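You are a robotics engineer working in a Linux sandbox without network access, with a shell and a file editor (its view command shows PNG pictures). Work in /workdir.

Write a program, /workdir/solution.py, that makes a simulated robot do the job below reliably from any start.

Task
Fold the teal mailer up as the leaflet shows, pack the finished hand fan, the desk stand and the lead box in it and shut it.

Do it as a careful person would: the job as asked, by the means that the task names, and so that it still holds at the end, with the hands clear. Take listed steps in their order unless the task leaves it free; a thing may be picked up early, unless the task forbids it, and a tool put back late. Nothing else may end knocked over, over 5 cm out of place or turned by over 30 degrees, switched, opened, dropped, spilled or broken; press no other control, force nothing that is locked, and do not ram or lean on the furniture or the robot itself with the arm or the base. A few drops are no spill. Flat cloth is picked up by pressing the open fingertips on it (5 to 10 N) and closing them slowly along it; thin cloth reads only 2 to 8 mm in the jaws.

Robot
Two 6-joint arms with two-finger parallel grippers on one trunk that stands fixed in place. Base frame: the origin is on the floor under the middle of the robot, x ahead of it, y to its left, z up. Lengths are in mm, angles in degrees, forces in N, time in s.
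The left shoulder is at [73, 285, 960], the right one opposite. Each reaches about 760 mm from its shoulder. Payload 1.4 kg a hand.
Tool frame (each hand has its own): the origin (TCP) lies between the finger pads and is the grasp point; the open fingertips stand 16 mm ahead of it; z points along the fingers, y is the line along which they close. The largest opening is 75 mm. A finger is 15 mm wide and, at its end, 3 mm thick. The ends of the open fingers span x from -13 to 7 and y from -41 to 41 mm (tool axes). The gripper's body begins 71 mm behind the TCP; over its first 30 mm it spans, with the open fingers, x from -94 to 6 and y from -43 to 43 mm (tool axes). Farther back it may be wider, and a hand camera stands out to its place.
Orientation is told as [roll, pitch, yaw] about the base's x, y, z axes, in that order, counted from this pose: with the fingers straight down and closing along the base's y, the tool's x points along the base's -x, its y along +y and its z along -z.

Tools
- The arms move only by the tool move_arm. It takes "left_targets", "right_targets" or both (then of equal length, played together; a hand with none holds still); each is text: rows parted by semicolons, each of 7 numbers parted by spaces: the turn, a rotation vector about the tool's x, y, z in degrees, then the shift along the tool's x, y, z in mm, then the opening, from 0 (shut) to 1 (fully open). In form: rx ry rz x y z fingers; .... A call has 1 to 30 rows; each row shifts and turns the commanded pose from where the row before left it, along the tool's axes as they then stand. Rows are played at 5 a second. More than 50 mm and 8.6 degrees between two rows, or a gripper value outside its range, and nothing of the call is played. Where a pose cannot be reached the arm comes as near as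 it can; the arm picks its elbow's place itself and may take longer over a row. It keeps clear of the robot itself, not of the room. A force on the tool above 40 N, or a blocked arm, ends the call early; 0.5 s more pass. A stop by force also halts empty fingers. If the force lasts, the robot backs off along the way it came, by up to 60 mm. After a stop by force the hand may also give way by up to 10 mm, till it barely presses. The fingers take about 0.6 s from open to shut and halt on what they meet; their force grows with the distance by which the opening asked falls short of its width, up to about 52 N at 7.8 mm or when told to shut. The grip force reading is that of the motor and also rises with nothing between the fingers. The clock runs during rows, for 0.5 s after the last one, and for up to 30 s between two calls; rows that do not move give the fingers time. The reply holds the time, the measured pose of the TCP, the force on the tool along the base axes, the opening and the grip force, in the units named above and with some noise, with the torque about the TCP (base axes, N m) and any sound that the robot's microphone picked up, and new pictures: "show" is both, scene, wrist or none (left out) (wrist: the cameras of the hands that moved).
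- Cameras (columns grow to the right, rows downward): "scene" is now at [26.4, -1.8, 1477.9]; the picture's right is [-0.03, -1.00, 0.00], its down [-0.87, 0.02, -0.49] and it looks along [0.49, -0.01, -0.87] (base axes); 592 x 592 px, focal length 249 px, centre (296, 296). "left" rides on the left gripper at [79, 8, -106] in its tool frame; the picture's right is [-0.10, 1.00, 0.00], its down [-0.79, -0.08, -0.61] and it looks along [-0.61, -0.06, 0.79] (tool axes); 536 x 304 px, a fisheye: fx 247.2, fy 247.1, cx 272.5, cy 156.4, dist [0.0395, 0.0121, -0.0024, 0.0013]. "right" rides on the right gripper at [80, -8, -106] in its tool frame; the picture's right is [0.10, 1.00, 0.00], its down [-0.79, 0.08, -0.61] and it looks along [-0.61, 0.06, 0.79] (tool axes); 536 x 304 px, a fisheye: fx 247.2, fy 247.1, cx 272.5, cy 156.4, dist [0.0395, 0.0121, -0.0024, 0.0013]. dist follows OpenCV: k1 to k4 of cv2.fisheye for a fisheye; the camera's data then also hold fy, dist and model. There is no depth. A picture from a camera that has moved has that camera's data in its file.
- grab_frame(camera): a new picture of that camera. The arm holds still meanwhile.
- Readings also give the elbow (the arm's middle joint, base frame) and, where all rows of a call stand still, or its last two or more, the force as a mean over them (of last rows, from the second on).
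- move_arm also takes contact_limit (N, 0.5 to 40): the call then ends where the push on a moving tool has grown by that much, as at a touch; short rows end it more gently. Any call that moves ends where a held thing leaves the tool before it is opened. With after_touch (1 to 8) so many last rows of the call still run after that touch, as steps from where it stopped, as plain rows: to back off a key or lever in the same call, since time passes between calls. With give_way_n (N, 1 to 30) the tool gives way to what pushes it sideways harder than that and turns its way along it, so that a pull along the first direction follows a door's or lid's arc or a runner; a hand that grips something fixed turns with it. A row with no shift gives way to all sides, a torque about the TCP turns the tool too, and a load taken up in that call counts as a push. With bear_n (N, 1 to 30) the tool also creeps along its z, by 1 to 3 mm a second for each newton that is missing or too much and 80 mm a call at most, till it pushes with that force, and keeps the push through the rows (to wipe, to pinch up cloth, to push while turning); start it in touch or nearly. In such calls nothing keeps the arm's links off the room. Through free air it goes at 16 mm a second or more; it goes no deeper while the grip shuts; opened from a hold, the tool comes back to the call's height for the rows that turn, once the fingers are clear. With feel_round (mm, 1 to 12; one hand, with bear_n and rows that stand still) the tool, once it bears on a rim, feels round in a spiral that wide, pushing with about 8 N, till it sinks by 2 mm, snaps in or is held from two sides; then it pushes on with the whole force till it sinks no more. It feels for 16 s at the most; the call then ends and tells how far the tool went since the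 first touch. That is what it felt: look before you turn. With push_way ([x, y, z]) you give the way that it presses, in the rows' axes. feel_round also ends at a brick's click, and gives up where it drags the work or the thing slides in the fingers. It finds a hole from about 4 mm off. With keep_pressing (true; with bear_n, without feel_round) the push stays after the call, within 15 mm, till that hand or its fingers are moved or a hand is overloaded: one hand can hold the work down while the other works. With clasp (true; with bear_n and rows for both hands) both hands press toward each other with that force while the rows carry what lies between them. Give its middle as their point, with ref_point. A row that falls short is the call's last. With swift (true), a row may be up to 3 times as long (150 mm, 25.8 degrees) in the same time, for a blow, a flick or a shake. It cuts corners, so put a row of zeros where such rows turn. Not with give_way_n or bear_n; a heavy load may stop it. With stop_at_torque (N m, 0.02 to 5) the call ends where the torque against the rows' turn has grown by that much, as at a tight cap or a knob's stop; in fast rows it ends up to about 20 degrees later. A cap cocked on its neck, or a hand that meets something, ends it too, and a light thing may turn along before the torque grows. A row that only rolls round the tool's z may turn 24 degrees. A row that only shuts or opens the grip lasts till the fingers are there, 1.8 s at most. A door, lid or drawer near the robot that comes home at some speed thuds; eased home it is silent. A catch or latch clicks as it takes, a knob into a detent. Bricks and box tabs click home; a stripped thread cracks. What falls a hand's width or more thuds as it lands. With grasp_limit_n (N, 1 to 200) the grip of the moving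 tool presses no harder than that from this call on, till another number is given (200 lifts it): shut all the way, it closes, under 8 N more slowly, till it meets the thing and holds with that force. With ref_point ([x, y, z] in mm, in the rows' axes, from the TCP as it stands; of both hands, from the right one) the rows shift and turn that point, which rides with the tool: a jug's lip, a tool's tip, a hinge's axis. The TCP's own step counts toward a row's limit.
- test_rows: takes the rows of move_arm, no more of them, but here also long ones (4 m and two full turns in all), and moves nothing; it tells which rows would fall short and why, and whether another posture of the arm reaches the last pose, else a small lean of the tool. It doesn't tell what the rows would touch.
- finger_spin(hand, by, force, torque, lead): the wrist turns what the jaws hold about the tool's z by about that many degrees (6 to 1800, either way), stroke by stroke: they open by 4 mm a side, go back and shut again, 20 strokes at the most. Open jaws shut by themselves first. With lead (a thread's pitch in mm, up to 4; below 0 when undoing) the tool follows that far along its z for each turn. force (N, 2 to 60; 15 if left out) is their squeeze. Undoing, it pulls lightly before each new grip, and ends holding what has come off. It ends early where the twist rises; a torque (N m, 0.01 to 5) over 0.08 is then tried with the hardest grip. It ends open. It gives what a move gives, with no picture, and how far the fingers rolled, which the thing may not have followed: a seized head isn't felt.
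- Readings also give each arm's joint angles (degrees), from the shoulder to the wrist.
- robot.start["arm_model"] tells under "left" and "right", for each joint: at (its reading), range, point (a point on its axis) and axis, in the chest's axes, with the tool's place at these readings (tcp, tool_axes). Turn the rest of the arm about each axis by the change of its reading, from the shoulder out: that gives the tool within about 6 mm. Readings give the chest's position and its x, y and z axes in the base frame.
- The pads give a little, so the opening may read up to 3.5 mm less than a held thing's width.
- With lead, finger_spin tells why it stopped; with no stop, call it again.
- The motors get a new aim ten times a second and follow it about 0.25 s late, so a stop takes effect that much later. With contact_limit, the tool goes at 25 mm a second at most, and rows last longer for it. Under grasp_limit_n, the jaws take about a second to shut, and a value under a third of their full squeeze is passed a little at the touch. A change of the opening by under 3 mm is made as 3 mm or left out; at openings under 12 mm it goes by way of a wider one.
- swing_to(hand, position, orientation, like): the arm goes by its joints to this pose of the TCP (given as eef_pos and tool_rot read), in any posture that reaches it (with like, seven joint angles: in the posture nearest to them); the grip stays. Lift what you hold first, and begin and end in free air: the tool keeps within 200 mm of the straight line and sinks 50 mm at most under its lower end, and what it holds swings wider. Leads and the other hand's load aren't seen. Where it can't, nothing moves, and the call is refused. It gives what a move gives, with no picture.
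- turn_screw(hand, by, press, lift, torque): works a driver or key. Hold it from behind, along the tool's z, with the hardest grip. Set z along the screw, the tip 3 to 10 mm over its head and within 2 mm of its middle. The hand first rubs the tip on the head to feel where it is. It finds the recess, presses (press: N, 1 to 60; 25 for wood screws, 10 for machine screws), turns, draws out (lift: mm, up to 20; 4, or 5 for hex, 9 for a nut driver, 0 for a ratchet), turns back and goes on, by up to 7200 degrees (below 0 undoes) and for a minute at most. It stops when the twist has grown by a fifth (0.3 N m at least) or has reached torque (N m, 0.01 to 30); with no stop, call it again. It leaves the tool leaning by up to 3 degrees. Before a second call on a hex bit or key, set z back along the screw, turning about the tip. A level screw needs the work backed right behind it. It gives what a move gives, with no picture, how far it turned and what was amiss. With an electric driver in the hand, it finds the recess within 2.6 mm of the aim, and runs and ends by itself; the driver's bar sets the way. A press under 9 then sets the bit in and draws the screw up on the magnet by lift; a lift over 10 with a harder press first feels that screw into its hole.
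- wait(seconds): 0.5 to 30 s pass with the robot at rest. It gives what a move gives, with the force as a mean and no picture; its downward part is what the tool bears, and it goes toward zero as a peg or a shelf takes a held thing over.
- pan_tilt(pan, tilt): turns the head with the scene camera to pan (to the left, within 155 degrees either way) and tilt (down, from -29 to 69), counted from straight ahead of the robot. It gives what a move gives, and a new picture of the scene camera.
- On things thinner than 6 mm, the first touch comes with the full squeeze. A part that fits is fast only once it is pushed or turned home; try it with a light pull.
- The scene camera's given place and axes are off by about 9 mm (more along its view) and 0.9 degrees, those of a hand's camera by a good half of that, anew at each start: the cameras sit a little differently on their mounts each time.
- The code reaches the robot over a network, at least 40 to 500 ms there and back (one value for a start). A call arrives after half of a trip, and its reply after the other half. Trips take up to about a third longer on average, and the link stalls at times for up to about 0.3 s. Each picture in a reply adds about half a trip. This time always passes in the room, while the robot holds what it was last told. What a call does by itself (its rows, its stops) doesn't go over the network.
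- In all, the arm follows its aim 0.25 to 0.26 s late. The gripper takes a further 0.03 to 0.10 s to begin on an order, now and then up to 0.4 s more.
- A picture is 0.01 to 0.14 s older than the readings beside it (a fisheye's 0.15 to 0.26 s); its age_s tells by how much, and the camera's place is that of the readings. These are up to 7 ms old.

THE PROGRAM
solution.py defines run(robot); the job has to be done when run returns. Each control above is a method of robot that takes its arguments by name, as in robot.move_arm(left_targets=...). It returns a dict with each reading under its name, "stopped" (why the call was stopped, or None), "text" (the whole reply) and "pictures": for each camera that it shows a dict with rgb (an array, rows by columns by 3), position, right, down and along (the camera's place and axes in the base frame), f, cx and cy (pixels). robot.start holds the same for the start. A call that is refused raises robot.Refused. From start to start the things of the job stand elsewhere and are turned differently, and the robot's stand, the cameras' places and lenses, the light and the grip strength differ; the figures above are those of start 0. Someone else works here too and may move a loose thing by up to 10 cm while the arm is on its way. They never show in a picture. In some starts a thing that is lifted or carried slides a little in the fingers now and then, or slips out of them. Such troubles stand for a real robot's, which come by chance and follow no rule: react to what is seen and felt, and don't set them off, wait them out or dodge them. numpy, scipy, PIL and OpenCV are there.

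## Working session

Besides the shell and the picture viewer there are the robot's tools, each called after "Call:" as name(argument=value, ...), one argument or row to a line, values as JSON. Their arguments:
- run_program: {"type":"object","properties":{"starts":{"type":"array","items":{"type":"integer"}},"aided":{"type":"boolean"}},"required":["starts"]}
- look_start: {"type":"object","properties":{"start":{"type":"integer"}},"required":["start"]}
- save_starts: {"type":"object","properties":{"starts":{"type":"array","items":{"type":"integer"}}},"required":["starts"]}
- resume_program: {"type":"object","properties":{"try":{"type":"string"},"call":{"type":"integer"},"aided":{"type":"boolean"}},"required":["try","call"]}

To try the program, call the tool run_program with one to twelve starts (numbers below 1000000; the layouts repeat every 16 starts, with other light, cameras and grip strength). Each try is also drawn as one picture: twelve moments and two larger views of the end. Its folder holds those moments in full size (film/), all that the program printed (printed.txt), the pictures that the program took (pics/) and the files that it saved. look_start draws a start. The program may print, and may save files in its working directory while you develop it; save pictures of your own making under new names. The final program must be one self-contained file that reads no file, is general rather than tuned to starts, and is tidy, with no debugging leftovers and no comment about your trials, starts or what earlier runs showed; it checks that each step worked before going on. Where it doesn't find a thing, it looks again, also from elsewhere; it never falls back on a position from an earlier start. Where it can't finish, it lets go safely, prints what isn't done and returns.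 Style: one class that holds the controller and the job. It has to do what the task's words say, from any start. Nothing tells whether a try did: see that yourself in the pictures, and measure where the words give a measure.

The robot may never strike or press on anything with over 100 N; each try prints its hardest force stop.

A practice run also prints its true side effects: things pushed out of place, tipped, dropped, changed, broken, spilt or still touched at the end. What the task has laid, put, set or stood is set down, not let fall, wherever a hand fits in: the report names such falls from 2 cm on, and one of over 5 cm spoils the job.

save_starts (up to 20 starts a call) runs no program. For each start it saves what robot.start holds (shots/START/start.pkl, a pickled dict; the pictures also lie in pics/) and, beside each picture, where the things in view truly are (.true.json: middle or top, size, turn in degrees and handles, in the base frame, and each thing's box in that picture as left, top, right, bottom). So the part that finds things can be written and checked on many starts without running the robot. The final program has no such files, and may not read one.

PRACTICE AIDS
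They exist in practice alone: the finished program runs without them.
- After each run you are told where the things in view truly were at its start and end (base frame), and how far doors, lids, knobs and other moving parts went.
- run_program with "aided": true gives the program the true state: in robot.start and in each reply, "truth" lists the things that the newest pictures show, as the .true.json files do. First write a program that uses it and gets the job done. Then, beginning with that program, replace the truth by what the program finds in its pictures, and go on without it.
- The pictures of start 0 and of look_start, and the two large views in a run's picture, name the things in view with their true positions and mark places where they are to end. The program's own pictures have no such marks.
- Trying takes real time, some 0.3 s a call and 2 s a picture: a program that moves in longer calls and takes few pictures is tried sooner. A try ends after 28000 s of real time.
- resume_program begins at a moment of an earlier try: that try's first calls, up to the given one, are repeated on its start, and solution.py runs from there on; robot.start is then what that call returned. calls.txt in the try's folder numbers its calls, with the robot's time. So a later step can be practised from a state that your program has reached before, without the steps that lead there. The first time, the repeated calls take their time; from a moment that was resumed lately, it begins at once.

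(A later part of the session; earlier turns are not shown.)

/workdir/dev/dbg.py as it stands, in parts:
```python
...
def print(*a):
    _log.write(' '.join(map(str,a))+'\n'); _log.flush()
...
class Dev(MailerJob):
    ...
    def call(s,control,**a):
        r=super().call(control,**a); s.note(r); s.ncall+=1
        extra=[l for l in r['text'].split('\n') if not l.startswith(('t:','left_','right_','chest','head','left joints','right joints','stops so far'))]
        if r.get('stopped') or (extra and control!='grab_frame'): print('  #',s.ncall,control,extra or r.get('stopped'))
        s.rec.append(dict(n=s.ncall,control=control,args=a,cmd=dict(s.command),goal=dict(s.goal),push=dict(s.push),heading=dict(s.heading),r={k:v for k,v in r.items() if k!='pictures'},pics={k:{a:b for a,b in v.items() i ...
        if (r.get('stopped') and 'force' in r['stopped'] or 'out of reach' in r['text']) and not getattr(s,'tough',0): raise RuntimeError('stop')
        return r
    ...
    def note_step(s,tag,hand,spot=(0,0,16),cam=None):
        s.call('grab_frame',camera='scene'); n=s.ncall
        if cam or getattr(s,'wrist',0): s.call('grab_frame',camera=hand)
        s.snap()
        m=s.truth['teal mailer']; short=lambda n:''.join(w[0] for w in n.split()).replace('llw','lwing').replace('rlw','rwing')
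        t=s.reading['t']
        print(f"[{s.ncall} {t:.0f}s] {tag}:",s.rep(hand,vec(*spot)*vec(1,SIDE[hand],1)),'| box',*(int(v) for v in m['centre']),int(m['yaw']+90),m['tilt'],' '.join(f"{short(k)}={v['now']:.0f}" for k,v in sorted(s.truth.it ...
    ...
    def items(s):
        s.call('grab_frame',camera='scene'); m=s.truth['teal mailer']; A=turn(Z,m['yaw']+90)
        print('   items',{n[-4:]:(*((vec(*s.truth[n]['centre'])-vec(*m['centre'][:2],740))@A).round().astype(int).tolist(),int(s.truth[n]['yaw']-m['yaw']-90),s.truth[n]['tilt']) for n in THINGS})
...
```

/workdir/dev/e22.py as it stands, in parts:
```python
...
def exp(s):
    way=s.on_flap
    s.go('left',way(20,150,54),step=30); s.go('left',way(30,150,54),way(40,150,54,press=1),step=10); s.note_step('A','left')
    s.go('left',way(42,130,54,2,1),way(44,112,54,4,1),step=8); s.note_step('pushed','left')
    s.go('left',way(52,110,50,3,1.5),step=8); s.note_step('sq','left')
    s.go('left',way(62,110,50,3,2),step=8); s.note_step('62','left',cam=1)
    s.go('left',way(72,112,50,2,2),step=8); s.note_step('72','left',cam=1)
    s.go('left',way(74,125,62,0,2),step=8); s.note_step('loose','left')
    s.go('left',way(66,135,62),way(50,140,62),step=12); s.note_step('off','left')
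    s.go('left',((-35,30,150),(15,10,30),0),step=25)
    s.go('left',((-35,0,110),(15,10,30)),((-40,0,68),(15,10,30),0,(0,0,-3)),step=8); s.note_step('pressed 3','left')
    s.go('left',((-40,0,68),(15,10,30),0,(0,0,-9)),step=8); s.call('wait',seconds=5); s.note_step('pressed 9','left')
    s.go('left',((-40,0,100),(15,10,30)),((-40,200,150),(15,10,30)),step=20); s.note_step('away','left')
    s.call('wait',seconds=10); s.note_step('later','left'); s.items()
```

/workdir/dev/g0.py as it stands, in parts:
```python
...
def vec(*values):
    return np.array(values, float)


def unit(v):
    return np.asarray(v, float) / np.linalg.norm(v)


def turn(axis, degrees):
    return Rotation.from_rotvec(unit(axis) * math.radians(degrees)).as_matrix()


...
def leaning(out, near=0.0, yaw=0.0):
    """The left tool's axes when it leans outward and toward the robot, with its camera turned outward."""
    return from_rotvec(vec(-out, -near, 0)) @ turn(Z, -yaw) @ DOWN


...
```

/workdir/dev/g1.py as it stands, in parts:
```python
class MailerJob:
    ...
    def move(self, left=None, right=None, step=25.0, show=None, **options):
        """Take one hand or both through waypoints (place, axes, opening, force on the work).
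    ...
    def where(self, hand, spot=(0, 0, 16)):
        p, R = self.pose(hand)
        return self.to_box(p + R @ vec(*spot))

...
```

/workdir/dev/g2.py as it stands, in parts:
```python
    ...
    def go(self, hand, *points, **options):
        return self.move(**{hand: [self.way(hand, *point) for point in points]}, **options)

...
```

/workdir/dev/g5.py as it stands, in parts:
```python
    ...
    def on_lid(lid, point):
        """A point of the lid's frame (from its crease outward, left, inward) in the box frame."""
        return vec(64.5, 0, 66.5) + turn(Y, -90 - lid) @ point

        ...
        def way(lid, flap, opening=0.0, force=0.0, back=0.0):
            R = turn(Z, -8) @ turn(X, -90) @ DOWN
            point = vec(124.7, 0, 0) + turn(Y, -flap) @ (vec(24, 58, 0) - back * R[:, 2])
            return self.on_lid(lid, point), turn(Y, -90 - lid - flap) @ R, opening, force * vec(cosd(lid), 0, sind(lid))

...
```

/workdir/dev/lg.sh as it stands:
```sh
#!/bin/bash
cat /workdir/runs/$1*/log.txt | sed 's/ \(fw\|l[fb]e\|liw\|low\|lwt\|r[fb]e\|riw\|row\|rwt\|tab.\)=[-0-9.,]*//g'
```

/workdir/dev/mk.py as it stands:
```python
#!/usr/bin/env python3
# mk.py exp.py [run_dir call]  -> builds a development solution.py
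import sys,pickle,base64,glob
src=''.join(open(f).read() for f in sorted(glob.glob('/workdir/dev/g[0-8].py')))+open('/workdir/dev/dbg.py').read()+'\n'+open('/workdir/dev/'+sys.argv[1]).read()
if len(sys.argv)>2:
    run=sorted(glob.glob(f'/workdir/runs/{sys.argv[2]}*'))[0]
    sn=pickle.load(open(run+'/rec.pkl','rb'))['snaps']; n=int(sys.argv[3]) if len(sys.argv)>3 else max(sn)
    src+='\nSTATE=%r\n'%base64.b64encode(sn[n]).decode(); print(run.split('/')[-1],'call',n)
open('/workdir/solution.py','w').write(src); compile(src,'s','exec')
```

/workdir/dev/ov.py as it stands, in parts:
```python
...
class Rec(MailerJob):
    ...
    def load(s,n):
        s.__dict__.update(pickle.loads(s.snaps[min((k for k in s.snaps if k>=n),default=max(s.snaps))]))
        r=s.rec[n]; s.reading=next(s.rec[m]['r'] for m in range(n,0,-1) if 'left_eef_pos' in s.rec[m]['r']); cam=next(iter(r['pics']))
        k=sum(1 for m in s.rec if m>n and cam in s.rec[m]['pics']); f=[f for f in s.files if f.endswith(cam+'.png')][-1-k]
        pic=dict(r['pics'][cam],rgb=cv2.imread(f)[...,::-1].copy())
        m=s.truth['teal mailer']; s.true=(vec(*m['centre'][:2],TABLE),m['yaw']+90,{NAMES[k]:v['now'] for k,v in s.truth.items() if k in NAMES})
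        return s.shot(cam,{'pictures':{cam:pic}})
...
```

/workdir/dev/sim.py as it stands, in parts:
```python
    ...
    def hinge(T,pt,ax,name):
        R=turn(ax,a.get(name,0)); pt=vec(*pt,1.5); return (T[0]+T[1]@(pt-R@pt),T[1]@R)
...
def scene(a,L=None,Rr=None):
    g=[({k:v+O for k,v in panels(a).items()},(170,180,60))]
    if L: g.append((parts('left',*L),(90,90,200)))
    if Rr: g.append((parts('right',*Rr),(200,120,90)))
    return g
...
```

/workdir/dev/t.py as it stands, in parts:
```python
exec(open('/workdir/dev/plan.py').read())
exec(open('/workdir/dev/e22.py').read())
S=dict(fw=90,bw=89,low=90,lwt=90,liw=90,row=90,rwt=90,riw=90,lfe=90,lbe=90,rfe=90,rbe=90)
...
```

```bash
cd /workdir && dev/lg.sh 070
```

```text
[401 586s] A: l [-34.9  -5.6 155.6] e=[-3.3 -5.5 -0.2] r=2.7 F=[ 2.6 -2.6  1.1] o=54.0 | box 390 -28 741 3 0 bw=91 lwing=88 l=42 rwing=88 tf=66 
[403 588s] pushed: l [ -7.3  -3.3 135.1] e=[ 3.9 -3.3 13.6] r=2.6 F=[-0.1 -0.7  2.8] o=54.0 | box 410 -27 741 4 0 bw=91 lwing=88 l=46 rwing=88 tf=81 
[405 590s] sq: l [-16.3   1.1 106.6] e=[ 2.3  1.  -2.4] r=0.6 F=[ 2.2 -3.4  1.3] o=49.0 | box 418 -22 741 4 0 bw=91 lwing=88 l=65 rwing=88 tf=73 
[408 592s] 62: l [-22.5   2.9  90.4] e=[ 2.2  2.6 -3.6] r=0.6 F=[ 1.8 -3.4  1.9] o=49.0 | box 418 -22 741 4 0 bw=91 lwing=89 l=73 rwing=89 tf=72 
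[411 593s] 72: l [-27.1   4.3  76. ] e=[ 2.9  3.8 -2.6] r=0.9 F=[ 1.8 -2.2  0.9] o=49.0 | box 418 -22 741 4 0 bw=91 lwing=89 l=79 rwing=89 tf=72 
[413 595s] loose: l [-34.8   5.   77.6] e=[ 2.8  4.3 -4.2] r=1.0 F=[ 2.1 -2.2  0.6] o=62.1 | box 415 -22 741 4 0 bw=91 lwing=89 l=76 rwing=89 tf=68 
[415 597s] off: l [-28.   -2.7 134.4] e=[ 6.  -2.8  2.7] r=2.8 F=[-1.5  2.2  0.6] o=62.0 | box 412 -23 741 4 0 bw=91 lwing=88 l=53 rwing=88 tf=66 
[418 604s] pressed 3: l [-45.7   2.2  72.9] e=[-5.7  2.2  4.9] r=0.6 F=[-1.6 -0.5  7.4] o=0.0 | box 413 -35 741 7 0 bw=91 lwing=89 l=86 rwing=89 tf=56 
[421 611s] pressed 9: l [-45.5   2.4  70.5] e=[-5.5  2.4  2.5] r=0.6 F=[-1.8  2.2 15.1] o=0.0 | box 413 -35 741 7 0 bw=91 lwing=89 l=87 rwing=89 tf=43 
[423 614s] away: l [-48.1 195.8 147.2] e=[-8.1 -4.2 -2.8] r=1.7 F=[ 2.2 -1.2  0.7] o=0.0 | box 414 -32 741 6 0 lwing=88 l=66 rwing=88 tf=55 
[425 626s] later: l [-51.1 197.3 146.5] e=[-11.1  -2.7  -3.5] r=2.2 F=[ 1.4 -1.8  0.1] o=0.0 | box 414 -32 741 6 0 lwing=88 l=66 rwing=88 tf=55 
   items {' box': (42, -50, 14, -90, 0), 'tand': (45, 35, 16, 89, 0), ' fan': (-21, -11, 25, -89, 0)}
== MARK end call 426 t 625.5
```

```bash
cd /workdir && python3 - <<'E'
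s=open('/workdir/dev/e22.py').read()
s=s.replace("""    s.go('left',way(20,150,54),step=30); s.go""","""    BL=(48,-4,25); stop=lambda f:s.way('right',(73,15,40),BL,0,(-f,0,0))
    s.move(left=[s.way('left',*way(20,150,54))],right=[s.way('right',(90,170,110),BL,0),s.way('right',(100,25,48),BL,0)],step=30)
    s.move(right=[stop(0.5)],step=8); s.note_step('B','right')
    s.go""")
s=s.replace("""s.go('left',way(42,130,54,2,1),way(44,112,54,4,1),step=8)""","""s.move(left=[s.way('left',*w) for w in (way(42,130,54,2,1),way(44,112,54,4,1))],right=[stop(1.5),stop(2.5)],step=8)""")
s=s.replace("""    s.go('left',way(74,125""","""    s.move(right=[stop(0)]); s.go('left',way(74,125""")
s=s.replace("""    s.call('wait',seconds=10)""","""    s.go('right',((95,25,48),BL),((90,170,110),BL),step=20)
    s.call('wait',seconds=10)""")
open('/workdir/dev/e22.py','w').write(s)
E
python3 dev/mk.py e22.py 069 398
```

```text
069_start0 call 398
```

Call:
resume_program(
  try="069_start0",
  call=398,
  aided=true,
)

```text
start 0: the program ran to its end; ended at 634 s after 32 calls; force stops 0; side effects: none; picture: runs/071_start0/film.png
truly, at the start (base frame, mm): teal mailer middle [402.0, -107.0, 741.0], turned -88.0 degrees; finished hand fan middle [641.0, 224.0, 762.0], turned 95.0 degrees; teal mailer inside top [406.0, -107.0, 743.0], turned -88.0 degrees; desk stand middle [478.0, -407.0, 753.0], turned -51.0 degrees; lead box middle [575.0, -397.0, 751.0], turned 175.0 degrees; teal mailer left front ear middle [303.0, 29.0, 741.0], turned to -0.0 degrees (shut 90.0, open 0.0); teal mailer front wall middle [306.0, -109.0, 741.0], turned to 0.0 degrees (shut 90.0, open 0.0); teal mailer left outer wall middle [398.0, 39.0, 741.0], turned to 0.0 degrees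 (shut 90.0, open 0.0); teal mailer left wall top middle [397.0, 75.0, 741.0], turned to 0.0 degrees (shut 90.0, open 0.0); teal mailer left inner wall middle [396.0, 110.0, 741.0], turned to 0.0 degrees (shut 90.0, open 0.0); teal mailer left back ear middle [493.0, 35.0, 741.0], turned to 0.0 degrees (shut 90.0, open 0.0); folded orange t-shirt middle [510.0, -624.0, 769.0], turned -89.0 degrees; teal mailer right front ear middle [311.0, -248.0, 741.0], turned to -0.0 degrees (shut 90.0, open 0.0); folded orange t-shirt middle [516.0, -632.0, 749.0], turned -91.0 degrees; teal mailer back wall middle [499.0, -104.0, 741.0], turned to -0.0 degrees (shut 90.0, open 0.0); teal mailer right outer wall middle [406.0, -253.0, 741.0], turned to 0.0 degrees (shut 90.0, open 0.0)
truly, at the end (base frame, mm): teal mailer middle [399.0, -31.0, 741.0], turned -88.0 degrees; teal mailer right wall top middle [404.0, -141.0, 807.0], turned to 79.4 degrees (shut 90.0, open 0.0); teal mailer right lid wing middle [399.0, -134.0, 814.0], turned to 88.4 degrees (shut 90.0, open 0.0); teal mailer right outer wall middle [404.0, -145.0, 774.0], turned to 89.7 degrees (shut 90.0, open 0.0); teal mailer left lid wing middle [390.0, 71.0, 814.0], turned to 88.4 degrees (shut 90.0, open 0.0); teal mailer left wall top middle [395.0, 79.0, 807.0], turned to 80.5 degrees (shut 90.0, open 0.0); teal mailer left outer wall middle [394.0, 82.0, 774.0], turned to 89.7 degrees (shut 90.0, open 0.0); teal mailer left inner wall middle [395.0, 75.0, 776.0], turned to 98.8 degrees (shut 90.0, open 0.0); teal mailer lid middle [406.0, -31.0, 835.0], turned to 61.6 degrees (shut 90.0, open 0.0); teal mailer back wall middle [463.0, -29.0, 774.0], turned to 91.2 degrees (shut 90.0, open 0.0); teal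 mailer tuck flap middle [328.0, -34.0, 846.0], turned to 63.9 degrees (shut 90.0, open 0.0); teal mailer front wall middle [336.0, -34.0, 774.0], turned to 91.0 degrees (shut 90.0, open 0.0); black charging lead middle [429.0, 513.0, 742.0]; mailer leaflet middle [894.0, -80.0, 873.0], turned -90.0 degrees; narrow black plug middle [551.0, 488.0, 745.0], turned -90.0 degrees; folded orange t-shirt middle [510.0, -624.0, 769.0], turned -89.0 degrees
truly, parts that move: teal mailer left front ear turns from 90 (shut) to 0 (open) degrees: -0 at the start, -0 to 89.6 on the way, 89.6 at the end; teal mailer front wall turns from 90 (shut) to 0 (open) degrees: 0 at the start, 0 to 91.2 on the way, 91 at the end; teal mailer left outer wall turns from 90 (shut) to 0 (open) degrees: 0 at the start, 0 to 89.7 on the way, 89.7 at the end; teal mailer left wall top turns from 90 (shut) to 0 (open) degrees: 0 at the start, 0 to 80.7 on the way, 80.5 at the end; teal mailer left inner wall turns from 90 (shut) to 0 (open) degrees: 0 at the start, 0 to 98.8 on the way, 98.8 at the end; teal mailer left back ear turns from 90 (shut) to 0 (open) degrees: 0 at the start, 0 to 0 on the way, 0 at the end; teal mailer right front ear turns from 90 (shut) to 0 (open) degrees: -0 at the start, -0 to -0 on the way, -0 at the end; teal mailer back wall turns from 90 (shut) to 0 (open) degrees: -0 at the start, -0 to 91.2 on the way, 91.2 at the end
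```

```bash
cd /workdir && dev/lg.sh 071
```

```text
[401 588s] B: r [ 72.4 -15.6  40.7] e=[-0.6 -0.6  0.7] r=0.4 F=[ 4.4 -0.6 -1.2] o=0.0 | box 390 -28 741 3 0 lwing=86 l=30 rwing=86 tf=66 
[403 590s] A: l [-36.2  -3.9 154.3] e=[-4.6 -3.8 -1.5] r=2.3 F=[ 3.9 -3.6  0.6] o=53.8 | box 390 -28 741 3 0 lwing=88 l=43 rwing=88 tf=66 
[405 592s] pushed: l [-16.1  -5.5 132.9] e=[-4.9 -5.5 11.3] r=2.0 F=[-1.9 -0.7  2.5] o=54.0 | box 390 -28 741 3 0 lwing=88 l=44 rwing=88 tf=95 
[407 594s] sq: l [-27.1  -3.8 112.7] e=[-8.5 -3.9  3.7] r=1.7 F=[-0.5 -3.   4.8] o=50.4 | box 390 -28 741 3 0 lwing=88 l=57 rwing=88 tf=98 
[410 595s] 62: l [-33.2  -2.4 102. ] e=[-8.5 -2.7  8. ] r=1.8 F=[-2.7 -2.5  7. ] o=50.4 | box 390 -28 741 3 0 bw=91 lwing=88 l=63 rwing=88 tf=98 
[413 597s] 72: l [-36.5  -1.3  98.6] e=[-6.5 -1.9 19.9] r=1.5 F=[-4.8 -2.  12.1] o=50.8 | box 390 -28 741 3 0 bw=91 lwing=88 l=62 rwing=88 tf=100 
[416 600s] loose: l [-37.3  -2.2  89.7] e=[ 0.3 -2.9  7.9] r=1.9 F=[ 0.9 -2.3  2.4] o=63.4 | box 393 -28 741 3 0 bw=91 lwing=88 l=65 rwing=88 tf=98 
[418 602s] off: l [-30.3  -2.  134.9] e=[ 3.7 -2.1  3.2] r=2.2 F=[-1.9  2.  -0.6] o=60.5 | box 393 -28 741 3 0 bw=91 lwing=88 l=45 rwing=88 tf=76 
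[421 609s] pressed 3: l [-65.1   7.9  63. ] e=[-25.1   7.9  -5. ] r=4.8 F=[-3.9  0.7  5.9] o=0.0 | box 400 -31 741 3 0 bw=91 lwing=89 l=85 rwing=89 tf=67 
[424 616s] pressed 9: l [-66.3   8.3  59.3] e=[-26.3   8.3  -8.7] r=4.7 F=[-3.5  0.6  9.8] o=0.0 | box 400 -31 741 3 0 bw=91 lwing=89 l=86 rwing=89 tf=64 
[426 620s] away: l [-49.5 196.3 147.2] e=[-9.5 -3.7 -2.8] r=1.6 F=[ 2.7 -0.8  0.7] o=0.0 | box 400 -31 741 3 0 bw=91 lwing=88 l=62 rwing=88 tf=64 
[429 633s] later: l [-52.3 197.9 146.8] e=[-12.3  -2.1  -3.2] r=2.0 F=[ 1.4 -0.6  0.3] o=0.0 | box 399 -31 741 2 0 bw=91 lwing=88 l=62 rwing=88 tf=64 
   items {' box': (34, -45, 14, -89, 0), 'tand': (31, 30, 16, 92, 0), ' fan': (-21, -11, 25, -88, 0)}
== MARK end call 430 t 633.2
```

```bash
cd /workdir && python3 - <<'E'
s='''
def on_flap(s,lid,flap,force=0.0,press=0.0,width=70,r=38):
    T=turn(Y,-90-lid); F=turn(Y,-flap)
    return s.on_lid(lid,vec(124.7,0,0)+F@vec(r,0,-1.5)),leaning(5,lid-30,90),width/75,T@(force*F@Z+press*Z),(0,-width/2,16)
MailerJob.on_flap=on_flap
def exp(s):
    way=lambda *a,**k:s.way('left',*s.on_flap(*a,**k))
    BL=(48,-4,25); stop=lambda f:s.way('right',(73,15,40),BL,0,(-f,0,0))
    s.move(left=[way(20,48,r=46)],right=[s.way('right',(90,170,110),BL,0),s.way('right',(100,25,48),BL,0)],step=30)
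    s.move(left=[way(32,48,r=46),way(42,50,r=46)],right=[stop(0),stop(0.5)],step=9); s.note_step('A','left')
    s.move(left=[way(42,66,1.5),way(42,85,4),way(42,105,6.5),way(44,120,8)],right=[stop(f) for f in (1,2,3.5,4.5)],step=8); s.note_step('pushed','left')
    s.move(left=[way(54,120,8,1)],right=[stop(5)],step=8); s.note_step('54','left')
    s.move(left=[way(62,120,8,2)],step=8); s.note_step('62','left',cam=1)
    s.move(left=[way(69,118,7,2)],step=8); s.note_step('69','left',cam=1)
    s.move(left=[way(72,100,0,2),way(72,80,0,1,width=75)],right=[stop(0)],step=8); s.note_step('loose','left')
    s.move(left=[way(55,70,width=75)],step=12); s.note_step('off','left')
    s.go('left',((-35,10,140),(15,10,30),0),step=25)
    s.go('left',((-30,0,110),(15,10,30)),((-35,0,68),(15,10,30),0,(0,0,-3)),step=8); s.note_step('pressed 3','left')
    s.go('left',((-35,0,68),(15,10,30),0,(0,0,-9)),step=8); s.call('wait',seconds=5); s.note_step('pressed 9','left')
    s.go('left',((-40,0,100),(15,10,30)),((-40,200,150),(15,10,30)),step=20); s.note_step('away','left')
    s.go('right',((95,25,48),BL),((90,170,110),BL),step=20)
    s.call('wait',seconds=10); s.note_step('later','left'); s.items()
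'''
open('/workdir/dev/e22.py','w').write(s)
E
python3 dev/mk.py e22.py 069 398
```

```text
069_start0 call 398
```

Call:
resume_program(
  try="069_start0",
  call=398,
  aided=true,
)

```text
start 0: the program ran to its end; ended at 632 s after 29 calls; force stops 1, the hardest at 42 N; side effects: fan box left side is still touched; fan box flap is still touched; picture: runs/072_start0/film.png
truly, at the start (base frame, mm): teal mailer middle [402.0, -107.0, 741.0], turned -88.0 degrees; finished hand fan middle [641.0, 224.0, 762.0], turned 95.0 degrees; teal mailer inside top [406.0, -107.0, 743.0], turned -88.0 degrees; desk stand middle [478.0, -407.0, 753.0], turned -51.0 degrees; lead box middle [575.0, -397.0, 751.0], turned 175.0 degrees; teal mailer left front ear middle [303.0, 29.0, 741.0], turned to -0.0 degrees (shut 90.0, open 0.0); teal mailer front wall middle [306.0, -109.0, 741.0], turned to 0.0 degrees (shut 90.0, open 0.0); teal mailer left outer wall middle [398.0, 39.0, 741.0], turned to 0.0 degrees (shut 90.0, open 0.0); teal mailer left wall top middle [397.0, 75.0, 741.0], turned to 0.0 degrees (shut 90.0, open 0.0); teal mailer left inner wall middle [396.0, 110.0, 741.0], turned to 0.0 degrees (shut 90.0, open 0.0); teal mailer left back ear middle [493.0, 35.0, 741.0], turned to 0.0 degrees (shut 90.0, open 0.0); folded orange t-shirt middle [510.0, -624.0, 769.0], turned -89.0 degrees; teal mailer right front ear middle [311.0, -248.0, 741.0], turned to -0.0 degrees (shut 90.0, open 0.0); folded orange t-shirt middle [516.0, -632.0, 749.0], turned -91.0 degrees; teal mailer back wall middle [499.0, -104.0, 741.0], turned to -0.0 degrees (shut 90.0, open 0.0); teal mailer right outer wall middle [406.0, -253.0, 741.0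], turned to 0.0 degrees (shut 90.0, open 0.0)
truly, at the end (base frame, mm): teal mailer middle [287.0, 58.0, 775.0], turned -27.0 degrees; finished hand fan middle [297.0, 63.0, 797.0], turned -22.0 degrees; teal mailer inside top [289.0, 62.0, 774.0], turned -27.0 degrees; desk stand middle [282.0, 111.0, 764.0], turned 153.0 degrees; lead box middle [352.0, 74.0, 762.0], turned -27.0 degrees; teal mailer tuck flap middle [337.0, 159.0, 947.0], turned to 10.9 degrees (shut 90.0, open 0.0); teal mailer lid middle [333.0, 149.0, 856.0], turned to 23.0 degrees (shut 90.0, open 0.0); teal mailer left lid wing middle [225.0, 178.0, 861.0], turned to 74.0 degrees (shut 90.0, open 0.0); teal mailer right lid wing middle [423.0, 78.0, 862.0], turned to 64.4 degrees (shut 90.0, open 0.0); teal mailer back wall middle [320.0, 122.0, 768.0], turned to 88.9 degrees (shut 90.0, open 0.0); teal mailer left wall top middle [204.0, 140.0, 829.0], turned to 93.8 degrees (shut 90.0, open 0.0); teal mailer right wall top middle [400.0, 39.0, 831.0], turned to 94.0 degrees (shut 90.0, open 0.0); teal mailer front wall middle [269.0, 26.0, 837.0], turned to 89.6 degrees (shut 90.0, open 0.0); teal mailer left inner wall middle [200.0, 122.0, 802.0], turned to 85.5 degrees (shut 90.0, open 0.0); teal mailer right inner wall middle [389.0, 25.0, 803.0], turned to 85.3 degrees (shut 90.0, open 0.0); teal mailer left outer wall middle [194.0, 126.0, 802.0], turned to 89.6 degrees (shut 90.0, open 0.0)
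truly, parts that move: teal mailer left front ear turns from 90 (shut) to 0 (open) degrees: -0 at the start, -0 to 89.6 on the way, 89.6 at the end; teal mailer front wall turns from 90 (shut) to 0 (open) degrees: 0 at the start, 0 to 89.6 on the way, 89.6 at the end; teal mailer left outer wall turns from 90 (shut) to 0 (open) degrees: 0 at the start, 0 to 89.6 on the way, 89.6 at the end; teal mailer left wall top turns from 90 (shut) to 0 (open) degrees: 0 at the start, 0 to 95.5 on the way, 93.8 at the end; teal mailer left inner wall turns from 90 (shut) to 0 (open) degrees: 0 at the start, 0 to 98.6 on the way, 85.5 at the end; teal mailer left back ear turns from 90 (shut) to 0 (open) degrees: 0 at the start, 0 to 0 on the way, 0 at the end; teal mailer right front ear turns from 90 (shut) to 0 (open) degrees: -0 at the start, -0 to -0 on the way, -0 at the end; teal mailer back wall turns from 90 (shut) to 0 (open) degrees: -0 at the start, -0 to 90.4 on the way, 88.9 at the end
```

```bash
cd /workdir && dev/lg.sh 072
```

```text
[401 588s] A: l [-33.9  10.2 161.3] e=[-3.2  9.8 -5.1] r=2.8 F=[ 3.2 -2.5 -0.3] o=69.8 | box 390 -28 741 3 0 lwing=87 l=36 rwing=87 tf=66 
[403 592s] pushed: l [ 26.5   3.  133.6] e=[26.6  2.7  5. ] r=3.8 F=[-1.1 -1.   1.3] o=69.9 | box 391 -29 741 3 0 bw=90 lwing=76 l=17 rwing=74 tf=78 
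[405 593s] 54: l [ 16.9   6.  126.9] e=[26.8  5.4 10.5] r=4.0 F=[ 0.9 -2.1  1.1] o=69.8 | box 384 -28 741 2 0 bw=90 lwing=75 l=17 rwing=74 tf=71 
[408 595s] 62: l [ 13.9   7.5 123.4] e=[30.   6.6 17.9] r=5.3 F=[ 1.9 -2.1  1.2] o=69.9 | box 377 -28 741 3 0 bw=90 lwing=75 l=18 rwing=75 tf=80 
[411 596s] 69: l [  9.1   7.3 123.1] e=[30.7  6.3 27.8] r=6.0 F=[ 1.7 -1.1  2.2] o=69.9 | box 366 -29 741 6 0 bw=90 lwing=76 l=19 rwing=76 tf=86 
[413 599s] loose: l [-28.8   2.2 119.2] e=[16.6  1.1 22. ] r=4.4 F=[ 2.2 -2.1  4.8] o=75.0 | box 355 -32 746 6 4 bw=90 lwing=82 l=26 rwing=82 tf=76 
[415 600s] off: l [-30.1   0.7 138.2] e=[ 5.5 -0.1  4.9] r=1.5 F=[-1.7  2.2  0.1] o=75.0 | box 347 -36 741 3 0 bw=90 lwing=82 l=25 rwing=82 tf=67 
  # 416 move_arm ['the left forearm leant on something, up to 6 N']
[418 607s] pressed 3: l [-47.2 -14.4 147.2] e=[-12.2 -14.4  79.2] r=6.4 F=[-7.   8.8 37. ] o=33.1 | box 331 -61 741 65 0 bw=89 lwing=75 l=26 rwing=66 tf=-26 
  # 419 move_arm ['stopped in row 2 (left hand): the force on the tool passed its limit at 42 N (the readings are from after the stop); the commanded pose is now the measured one']
[421 614s] pressed 9: l [-46.2 -17.9 156.7] e=[-0.  -0.1  1.3] r=0.1 F=[-0.9  0.1  3.4] o=33.1 | box 332 -62 741 65 0 bw=89 lwing=74 l=25 rwing=65 tf=-25 
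[423 618s] away: l [-34.9 196.9 149.6] e=[ 5.1 -3.1 -0.4] r=1.2 F=[ 2.2 -1.7  0.8] o=33.1 | box 287 53 775 63 32 bw=89 lwing=74 l=20 rwing=64 tf=13 
[426 631s] later: l [-40.  199.2 149.4] e=[-0.  -0.8 -0.6] r=0.7 F=[ 3.  -1.1  2.3] o=33.1 | box 287 58 775 63 33 bw=89 lwing=74 l=23 rwing=64 tf=11 
   items {' box': (44, -51, 22, -90, 33), 'tand': (45, 29, 24, 90, 33), ' fan': (9, -7, 57, -85, 33)}
== MARK end call 427 t 631.4
```

```bash
cd /workdir
python3 - <<'E'
s='''
def on_flap(s,lid,along,width,force=0.0,press=0.0,depth=36):
    R=leaning(5,lid-45,90); T=turn(Y,-90-lid)
    return s.on_lid(lid,vec(along,0,depth)),R,width/75,T@(-force*unit((along,0,0.5*depth))+press*Z),(0,-width/2-1,16)
MailerJob.on_flap=on_flap
def exp(s):
    way=lambda *a,**k:s.way('left',*s.on_flap(*a,**k))
    BL=(48,-4,25); stop=lambda f:s.way('right',(73,15,40),BL,0,(-f,0,0))
    s.move(left=[way(20,150,54)],right=[s.way('right',(90,170,110),BL,0),s.way('right',(100,25,48),BL,0)],step=30)
    s.move(left=[way(30,150,54),way(42,150,54,press=1)],right=[stop(0),stop(0.5)],step=9); s.note_step('A','left')
    force=5
    s.move(left=[way(43,130,54,2,1),way(45,107,52,force,1.5)],right=[stop(1.5),stop(2.5)],step=8)
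    for lid in (47,50,52,54):
        x,_,z=s.where('left',(0,-27,16))-s.on_lid(0,(0,0,0)); rho=math.hypot(x,z)
        s.note_step(f'rho {rho:.0f} force {force:.1f}','left')
        if abs(rho-113)<2 and lid>50: break
        force=np.clip(force+0.3*(rho-113),2,13)
        s.move(left=[way(lid,107,52,force,1.5)],step=8)
    s.move(left=[way(62,107,52,force,2)],step=8); s.note_step('62','left',cam=1)
    s.move(left=[way(70,107,52,force,2)],step=8); s.note_step('70','left',cam=1)
    s.move(left=[way(73,120,58,1,2),way(73,130,62,0,1)],right=[stop(0)],step=8); s.note_step('loose','left')
    s.move(left=[way(66,137,62),way(50,140,62)],step=12); s.note_step('off','left')
    s.go('left',((-35,10,140),(15,0,30),0),step=25)
    s.go('left',((-25,0,110),(15,0,30)),((-30,0,68),(15,0,30),0,(0,0,-3)),step=8); s.note_step('pressed 3','left')
    s.go('left',((-30,0,68),(15,0,30),0,(0,0,-9)),step=8); s.call('wait',seconds=5); s.note_step('pressed 9','left')
    s.go('left',((-30,0,100),(15,0,30)),((-40,200,150),(15,0,30)),step=20); s.note_step('away','left')
    s.go('right',((95,25,48),BL),((90,170,110),BL),step=20)
    s.call('wait',seconds=10); s.note_step('later','left'); s.items()
'''
open('/workdir/dev/e22.py','w').write(s)
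E
python3 dev/mk.py e22.py 069 398
```

```text
069_start0 call 398
```

Call:
resume_program(
  try="069_start0",
  call=398,
  aided=true,
)

```text
start 0: the program ran to its end; ended at 633 s after 31 calls; force stops 0; side effects: none; picture: runs/073_start0/film.png
truly, at the start (base frame, mm): teal mailer middle [402.0, -107.0, 741.0], turned -88.0 degrees; finished hand fan middle [641.0, 224.0, 762.0], turned 95.0 degrees; teal mailer inside top [406.0, -107.0, 743.0], turned -88.0 degrees; desk stand middle [478.0, -407.0, 753.0], turned -51.0 degrees; lead box middle [575.0, -397.0, 751.0], turned 175.0 degrees; teal mailer left front ear middle [303.0, 29.0, 741.0], turned to -0.0 degrees (shut 90.0, open 0.0); teal mailer front wall middle [306.0, -109.0, 741.0], turned to 0.0 degrees (shut 90.0, open 0.0); teal mailer left outer wall middle [398.0, 39.0, 741.0], turned to 0.0 degrees (shut 90.0, open 0.0); teal mailer left wall top middle [397.0, 75.0, 741.0], turned to 0.0 degrees (shut 90.0, open 0.0); teal mailer left inner wall middle [396.0, 110.0, 741.0], turned to 0.0 degrees (shut 90.0, open 0.0); teal mailer left back ear middle [493.0, 35.0, 741.0], turned to 0.0 degrees (shut 90.0, open 0.0); folded orange t-shirt middle [510.0, -624.0, 769.0], turned -89.0 degrees; teal mailer right front ear middle [311.0, -248.0, 741.0], turned to -0.0 degrees (shut 90.0, open 0.0); folded orange t-shirt middle [516.0, -632.0, 749.0], turned -91.0 degrees; teal mailer back wall middle [499.0, -104.0, 741.0], turned to -0.0 degrees (shut 90.0, open 0.0); teal mailer right outer wall middle [406.0, -253.0, 741.0], turned to 0.0 degrees (shut 90.0, open 0.0)
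truly, at the end (base frame, mm): teal mailer middle [395.0, -25.0, 741.0], turned -90.0 degrees; finished hand fan middle [373.0, -36.0, 765.0], turned -88.0 degrees; teal mailer right wall top middle [395.0, -135.0, 807.0], turned to 79.5 degrees (shut 90.0, open 0.0); teal mailer left wall top middle [395.0, 86.0, 807.0], turned to 80.7 degrees (shut 90.0, open 0.0); teal mailer right outer wall middle [395.0, -138.0, 774.0], turned to 89.7 degrees (shut 90.0, open 0.0); teal mailer right inner wall middle [395.0, -131.0, 776.0], turned to 99.7 degrees (shut 90.0, open 0.0); teal mailer left front ear middle [359.0, 85.0, 773.0], turned to 89.6 degrees (shut 90.0, open 0.0); teal mailer left outer wall middle [395.0, 89.0, 774.0], turned to 89.6 degrees (shut 90.0, open 0.0); teal mailer left lid wing middle [395.0, 78.0, 780.0], turned to 89.1 degrees (shut 90.0, open 0.0); teal mailer left inner wall middle [395.0, 82.0, 776.0], turned to 98.6 degrees (shut 90.0, open 0.0); teal mailer back wall middle [458.0, -24.0, 774.0], turned to 91.2 degrees (shut 90.0, open 0.0); teal mailer lid middle [395.0, -25.0, 804.0], turned to 91.0 degrees (shut 90.0, open 0.0); teal mailer front wall middle [331.0, -25.0, 774.0], turned to 89.2 degrees (shut 90.0, open 0.0); teal mailer tuck flap middle [334.0, -25.0, 773.0], turned to 88.7 degrees (shut 90.0, open 0.0); black charging lead middle [429.0, 513.0, 742.0]; mailer leaflet middle [894.0, -80.0, 873.0], turned -90.0 degrees
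truly, parts that move: teal mailer left front ear turns from 90 (shut) to 0 (open) degrees: -0 at the start, -0 to 89.6 on the way, 89.6 at the end; teal mailer front wall turns from 90 (shut) to 0 (open) degrees: 0 at the start, 0 to 89.6 on the way, 89.2 at the end; teal mailer left outer wall turns from 90 (shut) to 0 (open) degrees: 0 at the start, 0 to 89.6 on the way, 89.6 at the end; teal mailer left wall top turns from 90 (shut) to 0 (open) degrees: 0 at the start, 0 to 80.7 on the way, 80.7 at the end; teal mailer left inner wall turns from 90 (shut) to 0 (open) degrees: 0 at the start, 0 to 98.6 on the way, 98.6 at the end; teal mailer left back ear turns from 90 (shut) to 0 (open) degrees: 0 at the start, 0 to 0 on the way, 0 at the end; teal mailer right front ear turns from 90 (shut) to 0 (open) degrees: -0 at the start, -0 to 89.7 on the way, 89.7 at the end; teal mailer back wall turns from 90 (shut) to 0 (open) degrees: -0 at the start, -0 to 91.2 on the way, 91.2 at the end
```

```bash
cd /workdir && dev/lg.sh 073
```

```text
[401 588s] A: l [-35.   -8.5 163.5] e=[-0.3 -8.4 11.1] r=2.8 F=[ 2.  -1.3  0.4] o=53.8 | box 391 -29 741 3 0 lwing=87 l=39 rwing=87 tf=66 
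[403 591s] rho 124 force 5.0: l [-20.2   0.8 119. ] e=[-10.6   0.8   2.3] r=1.9 F=[-4.1 -1.   5.9] o=51.2 | box 393 -27 741 2 0 lwing=88 l=55 rwing=88 tf=94 
[405 592s] rho 116 force 8.2: l [-15.6   1.4 110.2] e=[-4.3  1.4 -3.8] r=1.7 F=[-1.9 -3.2  4.5] o=51.4 | box 394 -27 741 2 0 lwing=88 l=58 rwing=88 tf=109 
[407 594s] rho 114 force 9.0: l [-16.7   2.8 105.2] e=[-2.9  2.7 -4.9] r=1.7 F=[-2.2 -2.7  4. ] o=51.4 | box 395 -26 741 1 0 lwing=88 l=62 rwing=88 tf=110 
[410 595s] 62: l [-21.2   5.7  88.2] e=[-0.1  5.4 -4.7] r=1.4 F=[-4.1 -2.5  2.7] o=51.4 | box 397 -25 741 0 0 bw=91 lwing=89 l=71 rwing=89 tf=110 
[413 597s] 70: l [-20.4   7.3  84. ] e=[3.5 6.8 3.4] r=1.1 F=[-3.9 -2.2  1.9] o=51.2 | box 398 -25 741 0 0 bw=91 lwing=89 l=71 rwing=89 tf=118 
[415 600s] loose: l [-38.9   8.6  82.8] e=[ 3.2  8.  -2.3] r=2.0 F=[ 0.9 -1.8 -0.6] o=62.7 | box 396 -25 741 0 0 bw=91 lwing=89 l=70 rwing=89 tf=102 
[417 602s] off: l [-27.8  -2.5 136.6] e=[ 6.2 -2.6  4.9] r=2.7 F=[-1.9  3.1  0.4] o=62.5 | box 395 -25 741 0 0 bw=91 lwing=89 l=70 rwing=89 tf=102 
[420 608s] pressed 3: l [-36.4  -2.2  68.7] e=[-6.4 -2.2  0.7] r=1.3 F=[0.  0.5 3.5] o=0.0 | box 395 -25 741 0 0 bw=91 lwing=89 l=90 rwing=89 tf=90 
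[423 615s] pressed 9: l [-36.8  -1.7  66. ] e=[-6.8 -1.7 -2. ] r=1.2 F=[-0.4  1.2 10.9] o=0.0 | box 395 -25 741 0 0 bw=91 lwing=89 l=91 rwing=89 tf=89 
[425 619s] away: l [-48.6 195.8 149.5] e=[-8.6 -4.2 -0.5] r=1.8 F=[2.6 0.  0.6] o=0.0 | box 395 -25 741 0 0 bw=91 lwing=89 l=91 rwing=89 tf=89 
[428 632s] later: l [-51.4 196.7 149.9] e=[-11.4  -3.3  -0.1] r=2.2 F=[ 1.7 -0.4 -0.1] o=0.0 | box 395 -25 741 0 0 bw=91 lwing=89 l=91 rwing=89 tf=89 
   items {' box': (40, -50, 14, -87, 0), 'tand': (34, 25, 16, 94, 0), ' fan': (-22, -11, 25, -88, 0)}
== MARK end call 429 t 632.4
```

View /workdir/runs/073_start0/film.png

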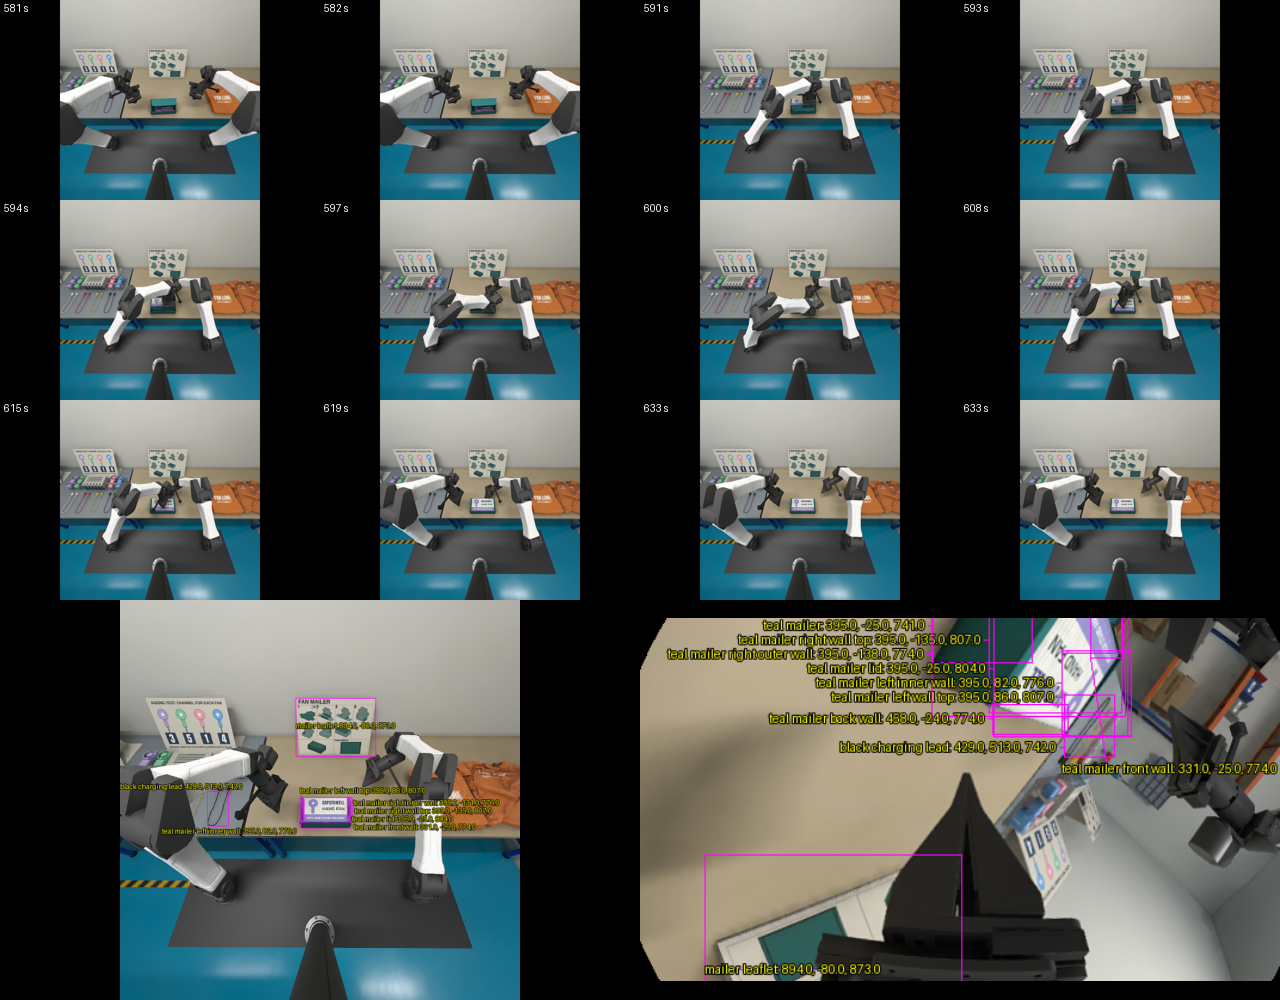

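```bash
cd /workdir
cp dev/e22.py dev/e22_ok.py; cat dev/e17.py dev/e18.py dev/e19.py; python3 - <<'E'
import pickle
L=pickle.load(open('/workdir/dev/layouts.pkl','rb'))
print(type(L), L[0] if isinstance(L,list) else list(L.items())[0])
E
```

```text
def exp(s):
    h='left'; w=s.on_wing
    s.steer(s.steady(70)); s.follow_grip()
    s.go(h,((60,260,170),(45,10,20),0.7),w(72,6,21,0.7,back=55),step=35); s.go(h,w(72,6,21,0.7),step=14)
    s.pinch(h,w(72,6,21)); s.note_step('wing',h)
    for top in (100,116):
        s.go(h,*[w(a,-4,21,push=2*vec(-sind(a),0,cosd(a))) for a in np.linspace(80,top,4)],step=12); s.call('wait',seconds=4); s.note_step(f'top {top}',h)
        s.go(h,w(top,-4,21,0.8),w(top,-4,21,0.8),w(92,-4,21,0.8),w(84,-4,21,0.8),step=12); s.note_step('free',h)
        s.call('wait',seconds=8); s.note_step('later',h)
        if top<110: s.pinch(h,w(80,0,21))
    s.go(h,w(84,-4,21,0.8,back=60),((20,270,150),(45,10,20),0),step=25); s.note_step('away',h)
    s.roll_side_wall('left')
def exp(s):
    s.tough=1; s.truebox()
    L=(0,18,0)
    s.both(((-22,110,26),L,0.4),((-22,110,26),L,0.4),((-22,110,95),L,0.4),((-12,110,92),L,0),((-10,110,88),L,0),step=20); s.note_step('up','right')
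    s.both(((-10,110,76),L,0),step=8); s.both(((-10,110,69),L,0,(0,0,-6)),((-10,110,69),L,0,(0,0,-20)),step=4); s.note_step('pressed','right')
    s.both(((-10,110,69),L,0),((-20,130,120),L,1),step=15); s.note_step('off','right')
    def look(h,p,near,yaw=0):
        R=leaning(0,near,yaw); m=vec(1,SIDE[h],1); R=R*m*m[:,None]
        s.move(**{h:[(vec(*p),R,1.0,np.zeros(3)),()]},step=40); s.call('grab_frame',camera=h)
    look('left',(560,225,850),35); look('left',(620,225,820),30)
    look('left',(600,-20,900),75)
    look('right',(500,-400,830),0); look('right',(480,-400,790),30)
    s.park('left','right'); s.note_step('parked','left')
def exp(s):
    s.truebox(); s.go('right',((-20,280,130),(0,10,70)),step=35)
    s.pack_small(STAND,20); s.truebox(); s.set_aside(FAN,vec(500,340,740)); s.items(); s.pack_fan(); s.note_step('packed','left')
<class 'dict'> (0, {'o': array([ 402., -107.]), 'yaw': 2.0, 'items': {'finished hand fan': ([641.0, 224.0, 762.0], [175.0, 70.0, 44.0], 95.0), 'desk stand': ([478.0, -407.0, 753.0], [68.0, 38.0, 26.0], -51.0), 'lead box': ([575.0, -397.0, 751.0], [75.0, 36.0, 22.0], 175.0)}})
```

```bash
cd /workdir && ls shots | tr '\n' ' '; ls runs | tr '\n' ' '; python3 - <<'E'
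import cv2,glob,numpy as np
ims=[]
for n in range(16):
    f=glob.glob(f'/workdir/shots/{n}/pics/*scene.png')[0]; im=cv2.imread(f)[120:400,60:560]; im=cv2.resize(im,None,fx=0.69,fy=0.69,interpolation=cv2.INTER_AREA); cv2.putText(im,str(n),(3,14),0,0.5,(0,0,255),1); ims.append(im)
cv2.imwrite('/workdir/view/a.png',np.vstack([np.hstack(ims[i:i+4]) for i in range(0,16,4)]))
import pickle
L=pickle.load(open('/workdir/dev/layouts.pkl','rb'))
for k,v in L.items(): print(k,v['o'].astype(int),int(v['yaw']),[(int(c[0]),int(c[1]),int(w)) for c,_,w in v['items'].values()],[n[:4] for n in v['items']])
E
```

```text
0 1 10 11 12 13 14 15 2 3 4 5 6 7 8 9 002_start4 003_start4 004_start4 005_start4 006_start4 007_start15 007_start4 008_start15 009_start0 009_start10 009_start15 009_start5 010_start15 011_start15 012_start15 013_start4 014_start4 015_start4 016_start0 017_start0 018_start0 019_start0 020_start0 021_start0 022_start0 023_start0 024_start0 025_start0 026_start0 027_start0 028_start0 029_start0 030_start0 031_start0 032_start0 033_start0 034_start0 035_start0 036_start0 037_start0 038_start0 039_start0 040_start0 041_start0 042_start0 043_start0 044_start0 045_start0 046_start0 047_start0 048_start0 049_start0 050_start0 051_start0 052_start0 053_start0 054_start0 055_start0 056_start0 057_start0 058_start0 059_start0 060_start0 061_start0 062_start0 063_start0 064_start0 065_start0 066_start0 067_start0 068_start0 069_start0 070_start0 071_start0 072_start0 073_start0 0 [ 402 -107] 2 [(641, 224, 95), (478, -407, -51), (575, -397, 175)] ['fini', 'desk', 'lead']
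1 [417  -3] 25 [(507, 414, 165), (375, -258, -84), (651, -118, 3)] ['fini', 'desk', 'lead']
2 [329  -9] 21 [(342, 334, -59), (599, -308, -109), (393, -351, -92)] ['fini', 'desk', 'lead']
3 [350  96] -28 [(426, 397, -12), (368, -256, 163), (623, -174, 146)] ['fini', 'desk', 'lead']
4 [324  43] -4 [(546, 307, 34), (421, -282, 1), (651, -131, -96)] ['fini', 'desk', 'lead']
5 [382  16] 6 [(464, 368, 22), (654, -219, -115), (561, -212, -129)] ['fini', 'desk', 'lead']
6 [269 -25] 0 [(524, 239, -140), (234, -331, -5), (334, -342, 40)] ['fini', 'desk', 'lead']
7 [418  53] -19 [(584, 278, 148), (567, -212, 3), (363, -275, 17)] ['fini', 'desk', 'lead']
8 [316  75] -14 [(578, 304, -161), (557, -233, 45), (379, -192, 150)] ['fini', 'desk', 'lead']
9 [369  54] 23 [(542, 347, 111), (287, -256, 124), (595, -168, 179)] ['fini', 'desk', 'lead']
10 [395 107] -10 [(456, 464, -155), (418, -201, -65), (625, -131, 55)] ['fini', 'desk', 'lead']
11 [356 -35] 20 [(655, 382, 68), (266, -300, -37), (560, -206, 32)] ['fini', 'desk', 'lead']
12 [390 -35] 30 [(712, 297, 38), (319, -350, 114), (567, -337, -130)] ['fini', 'desk', 'lead']
13 [353 143] 11 [(528, 488, 8), (396, -185, -11), (501, -160, 47)] ['fini', 'desk', 'lead']
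14 [298 -44] 28 [(479, 287, 12), (414, -341, 155), (528, -286, 22)] ['fini', 'desk', 'lead']
15 [362 -72] 0 [(521, 265, -39), (258, -361, -4), (552, -306, 95)] ['fini', 'desk', 'lead']
```

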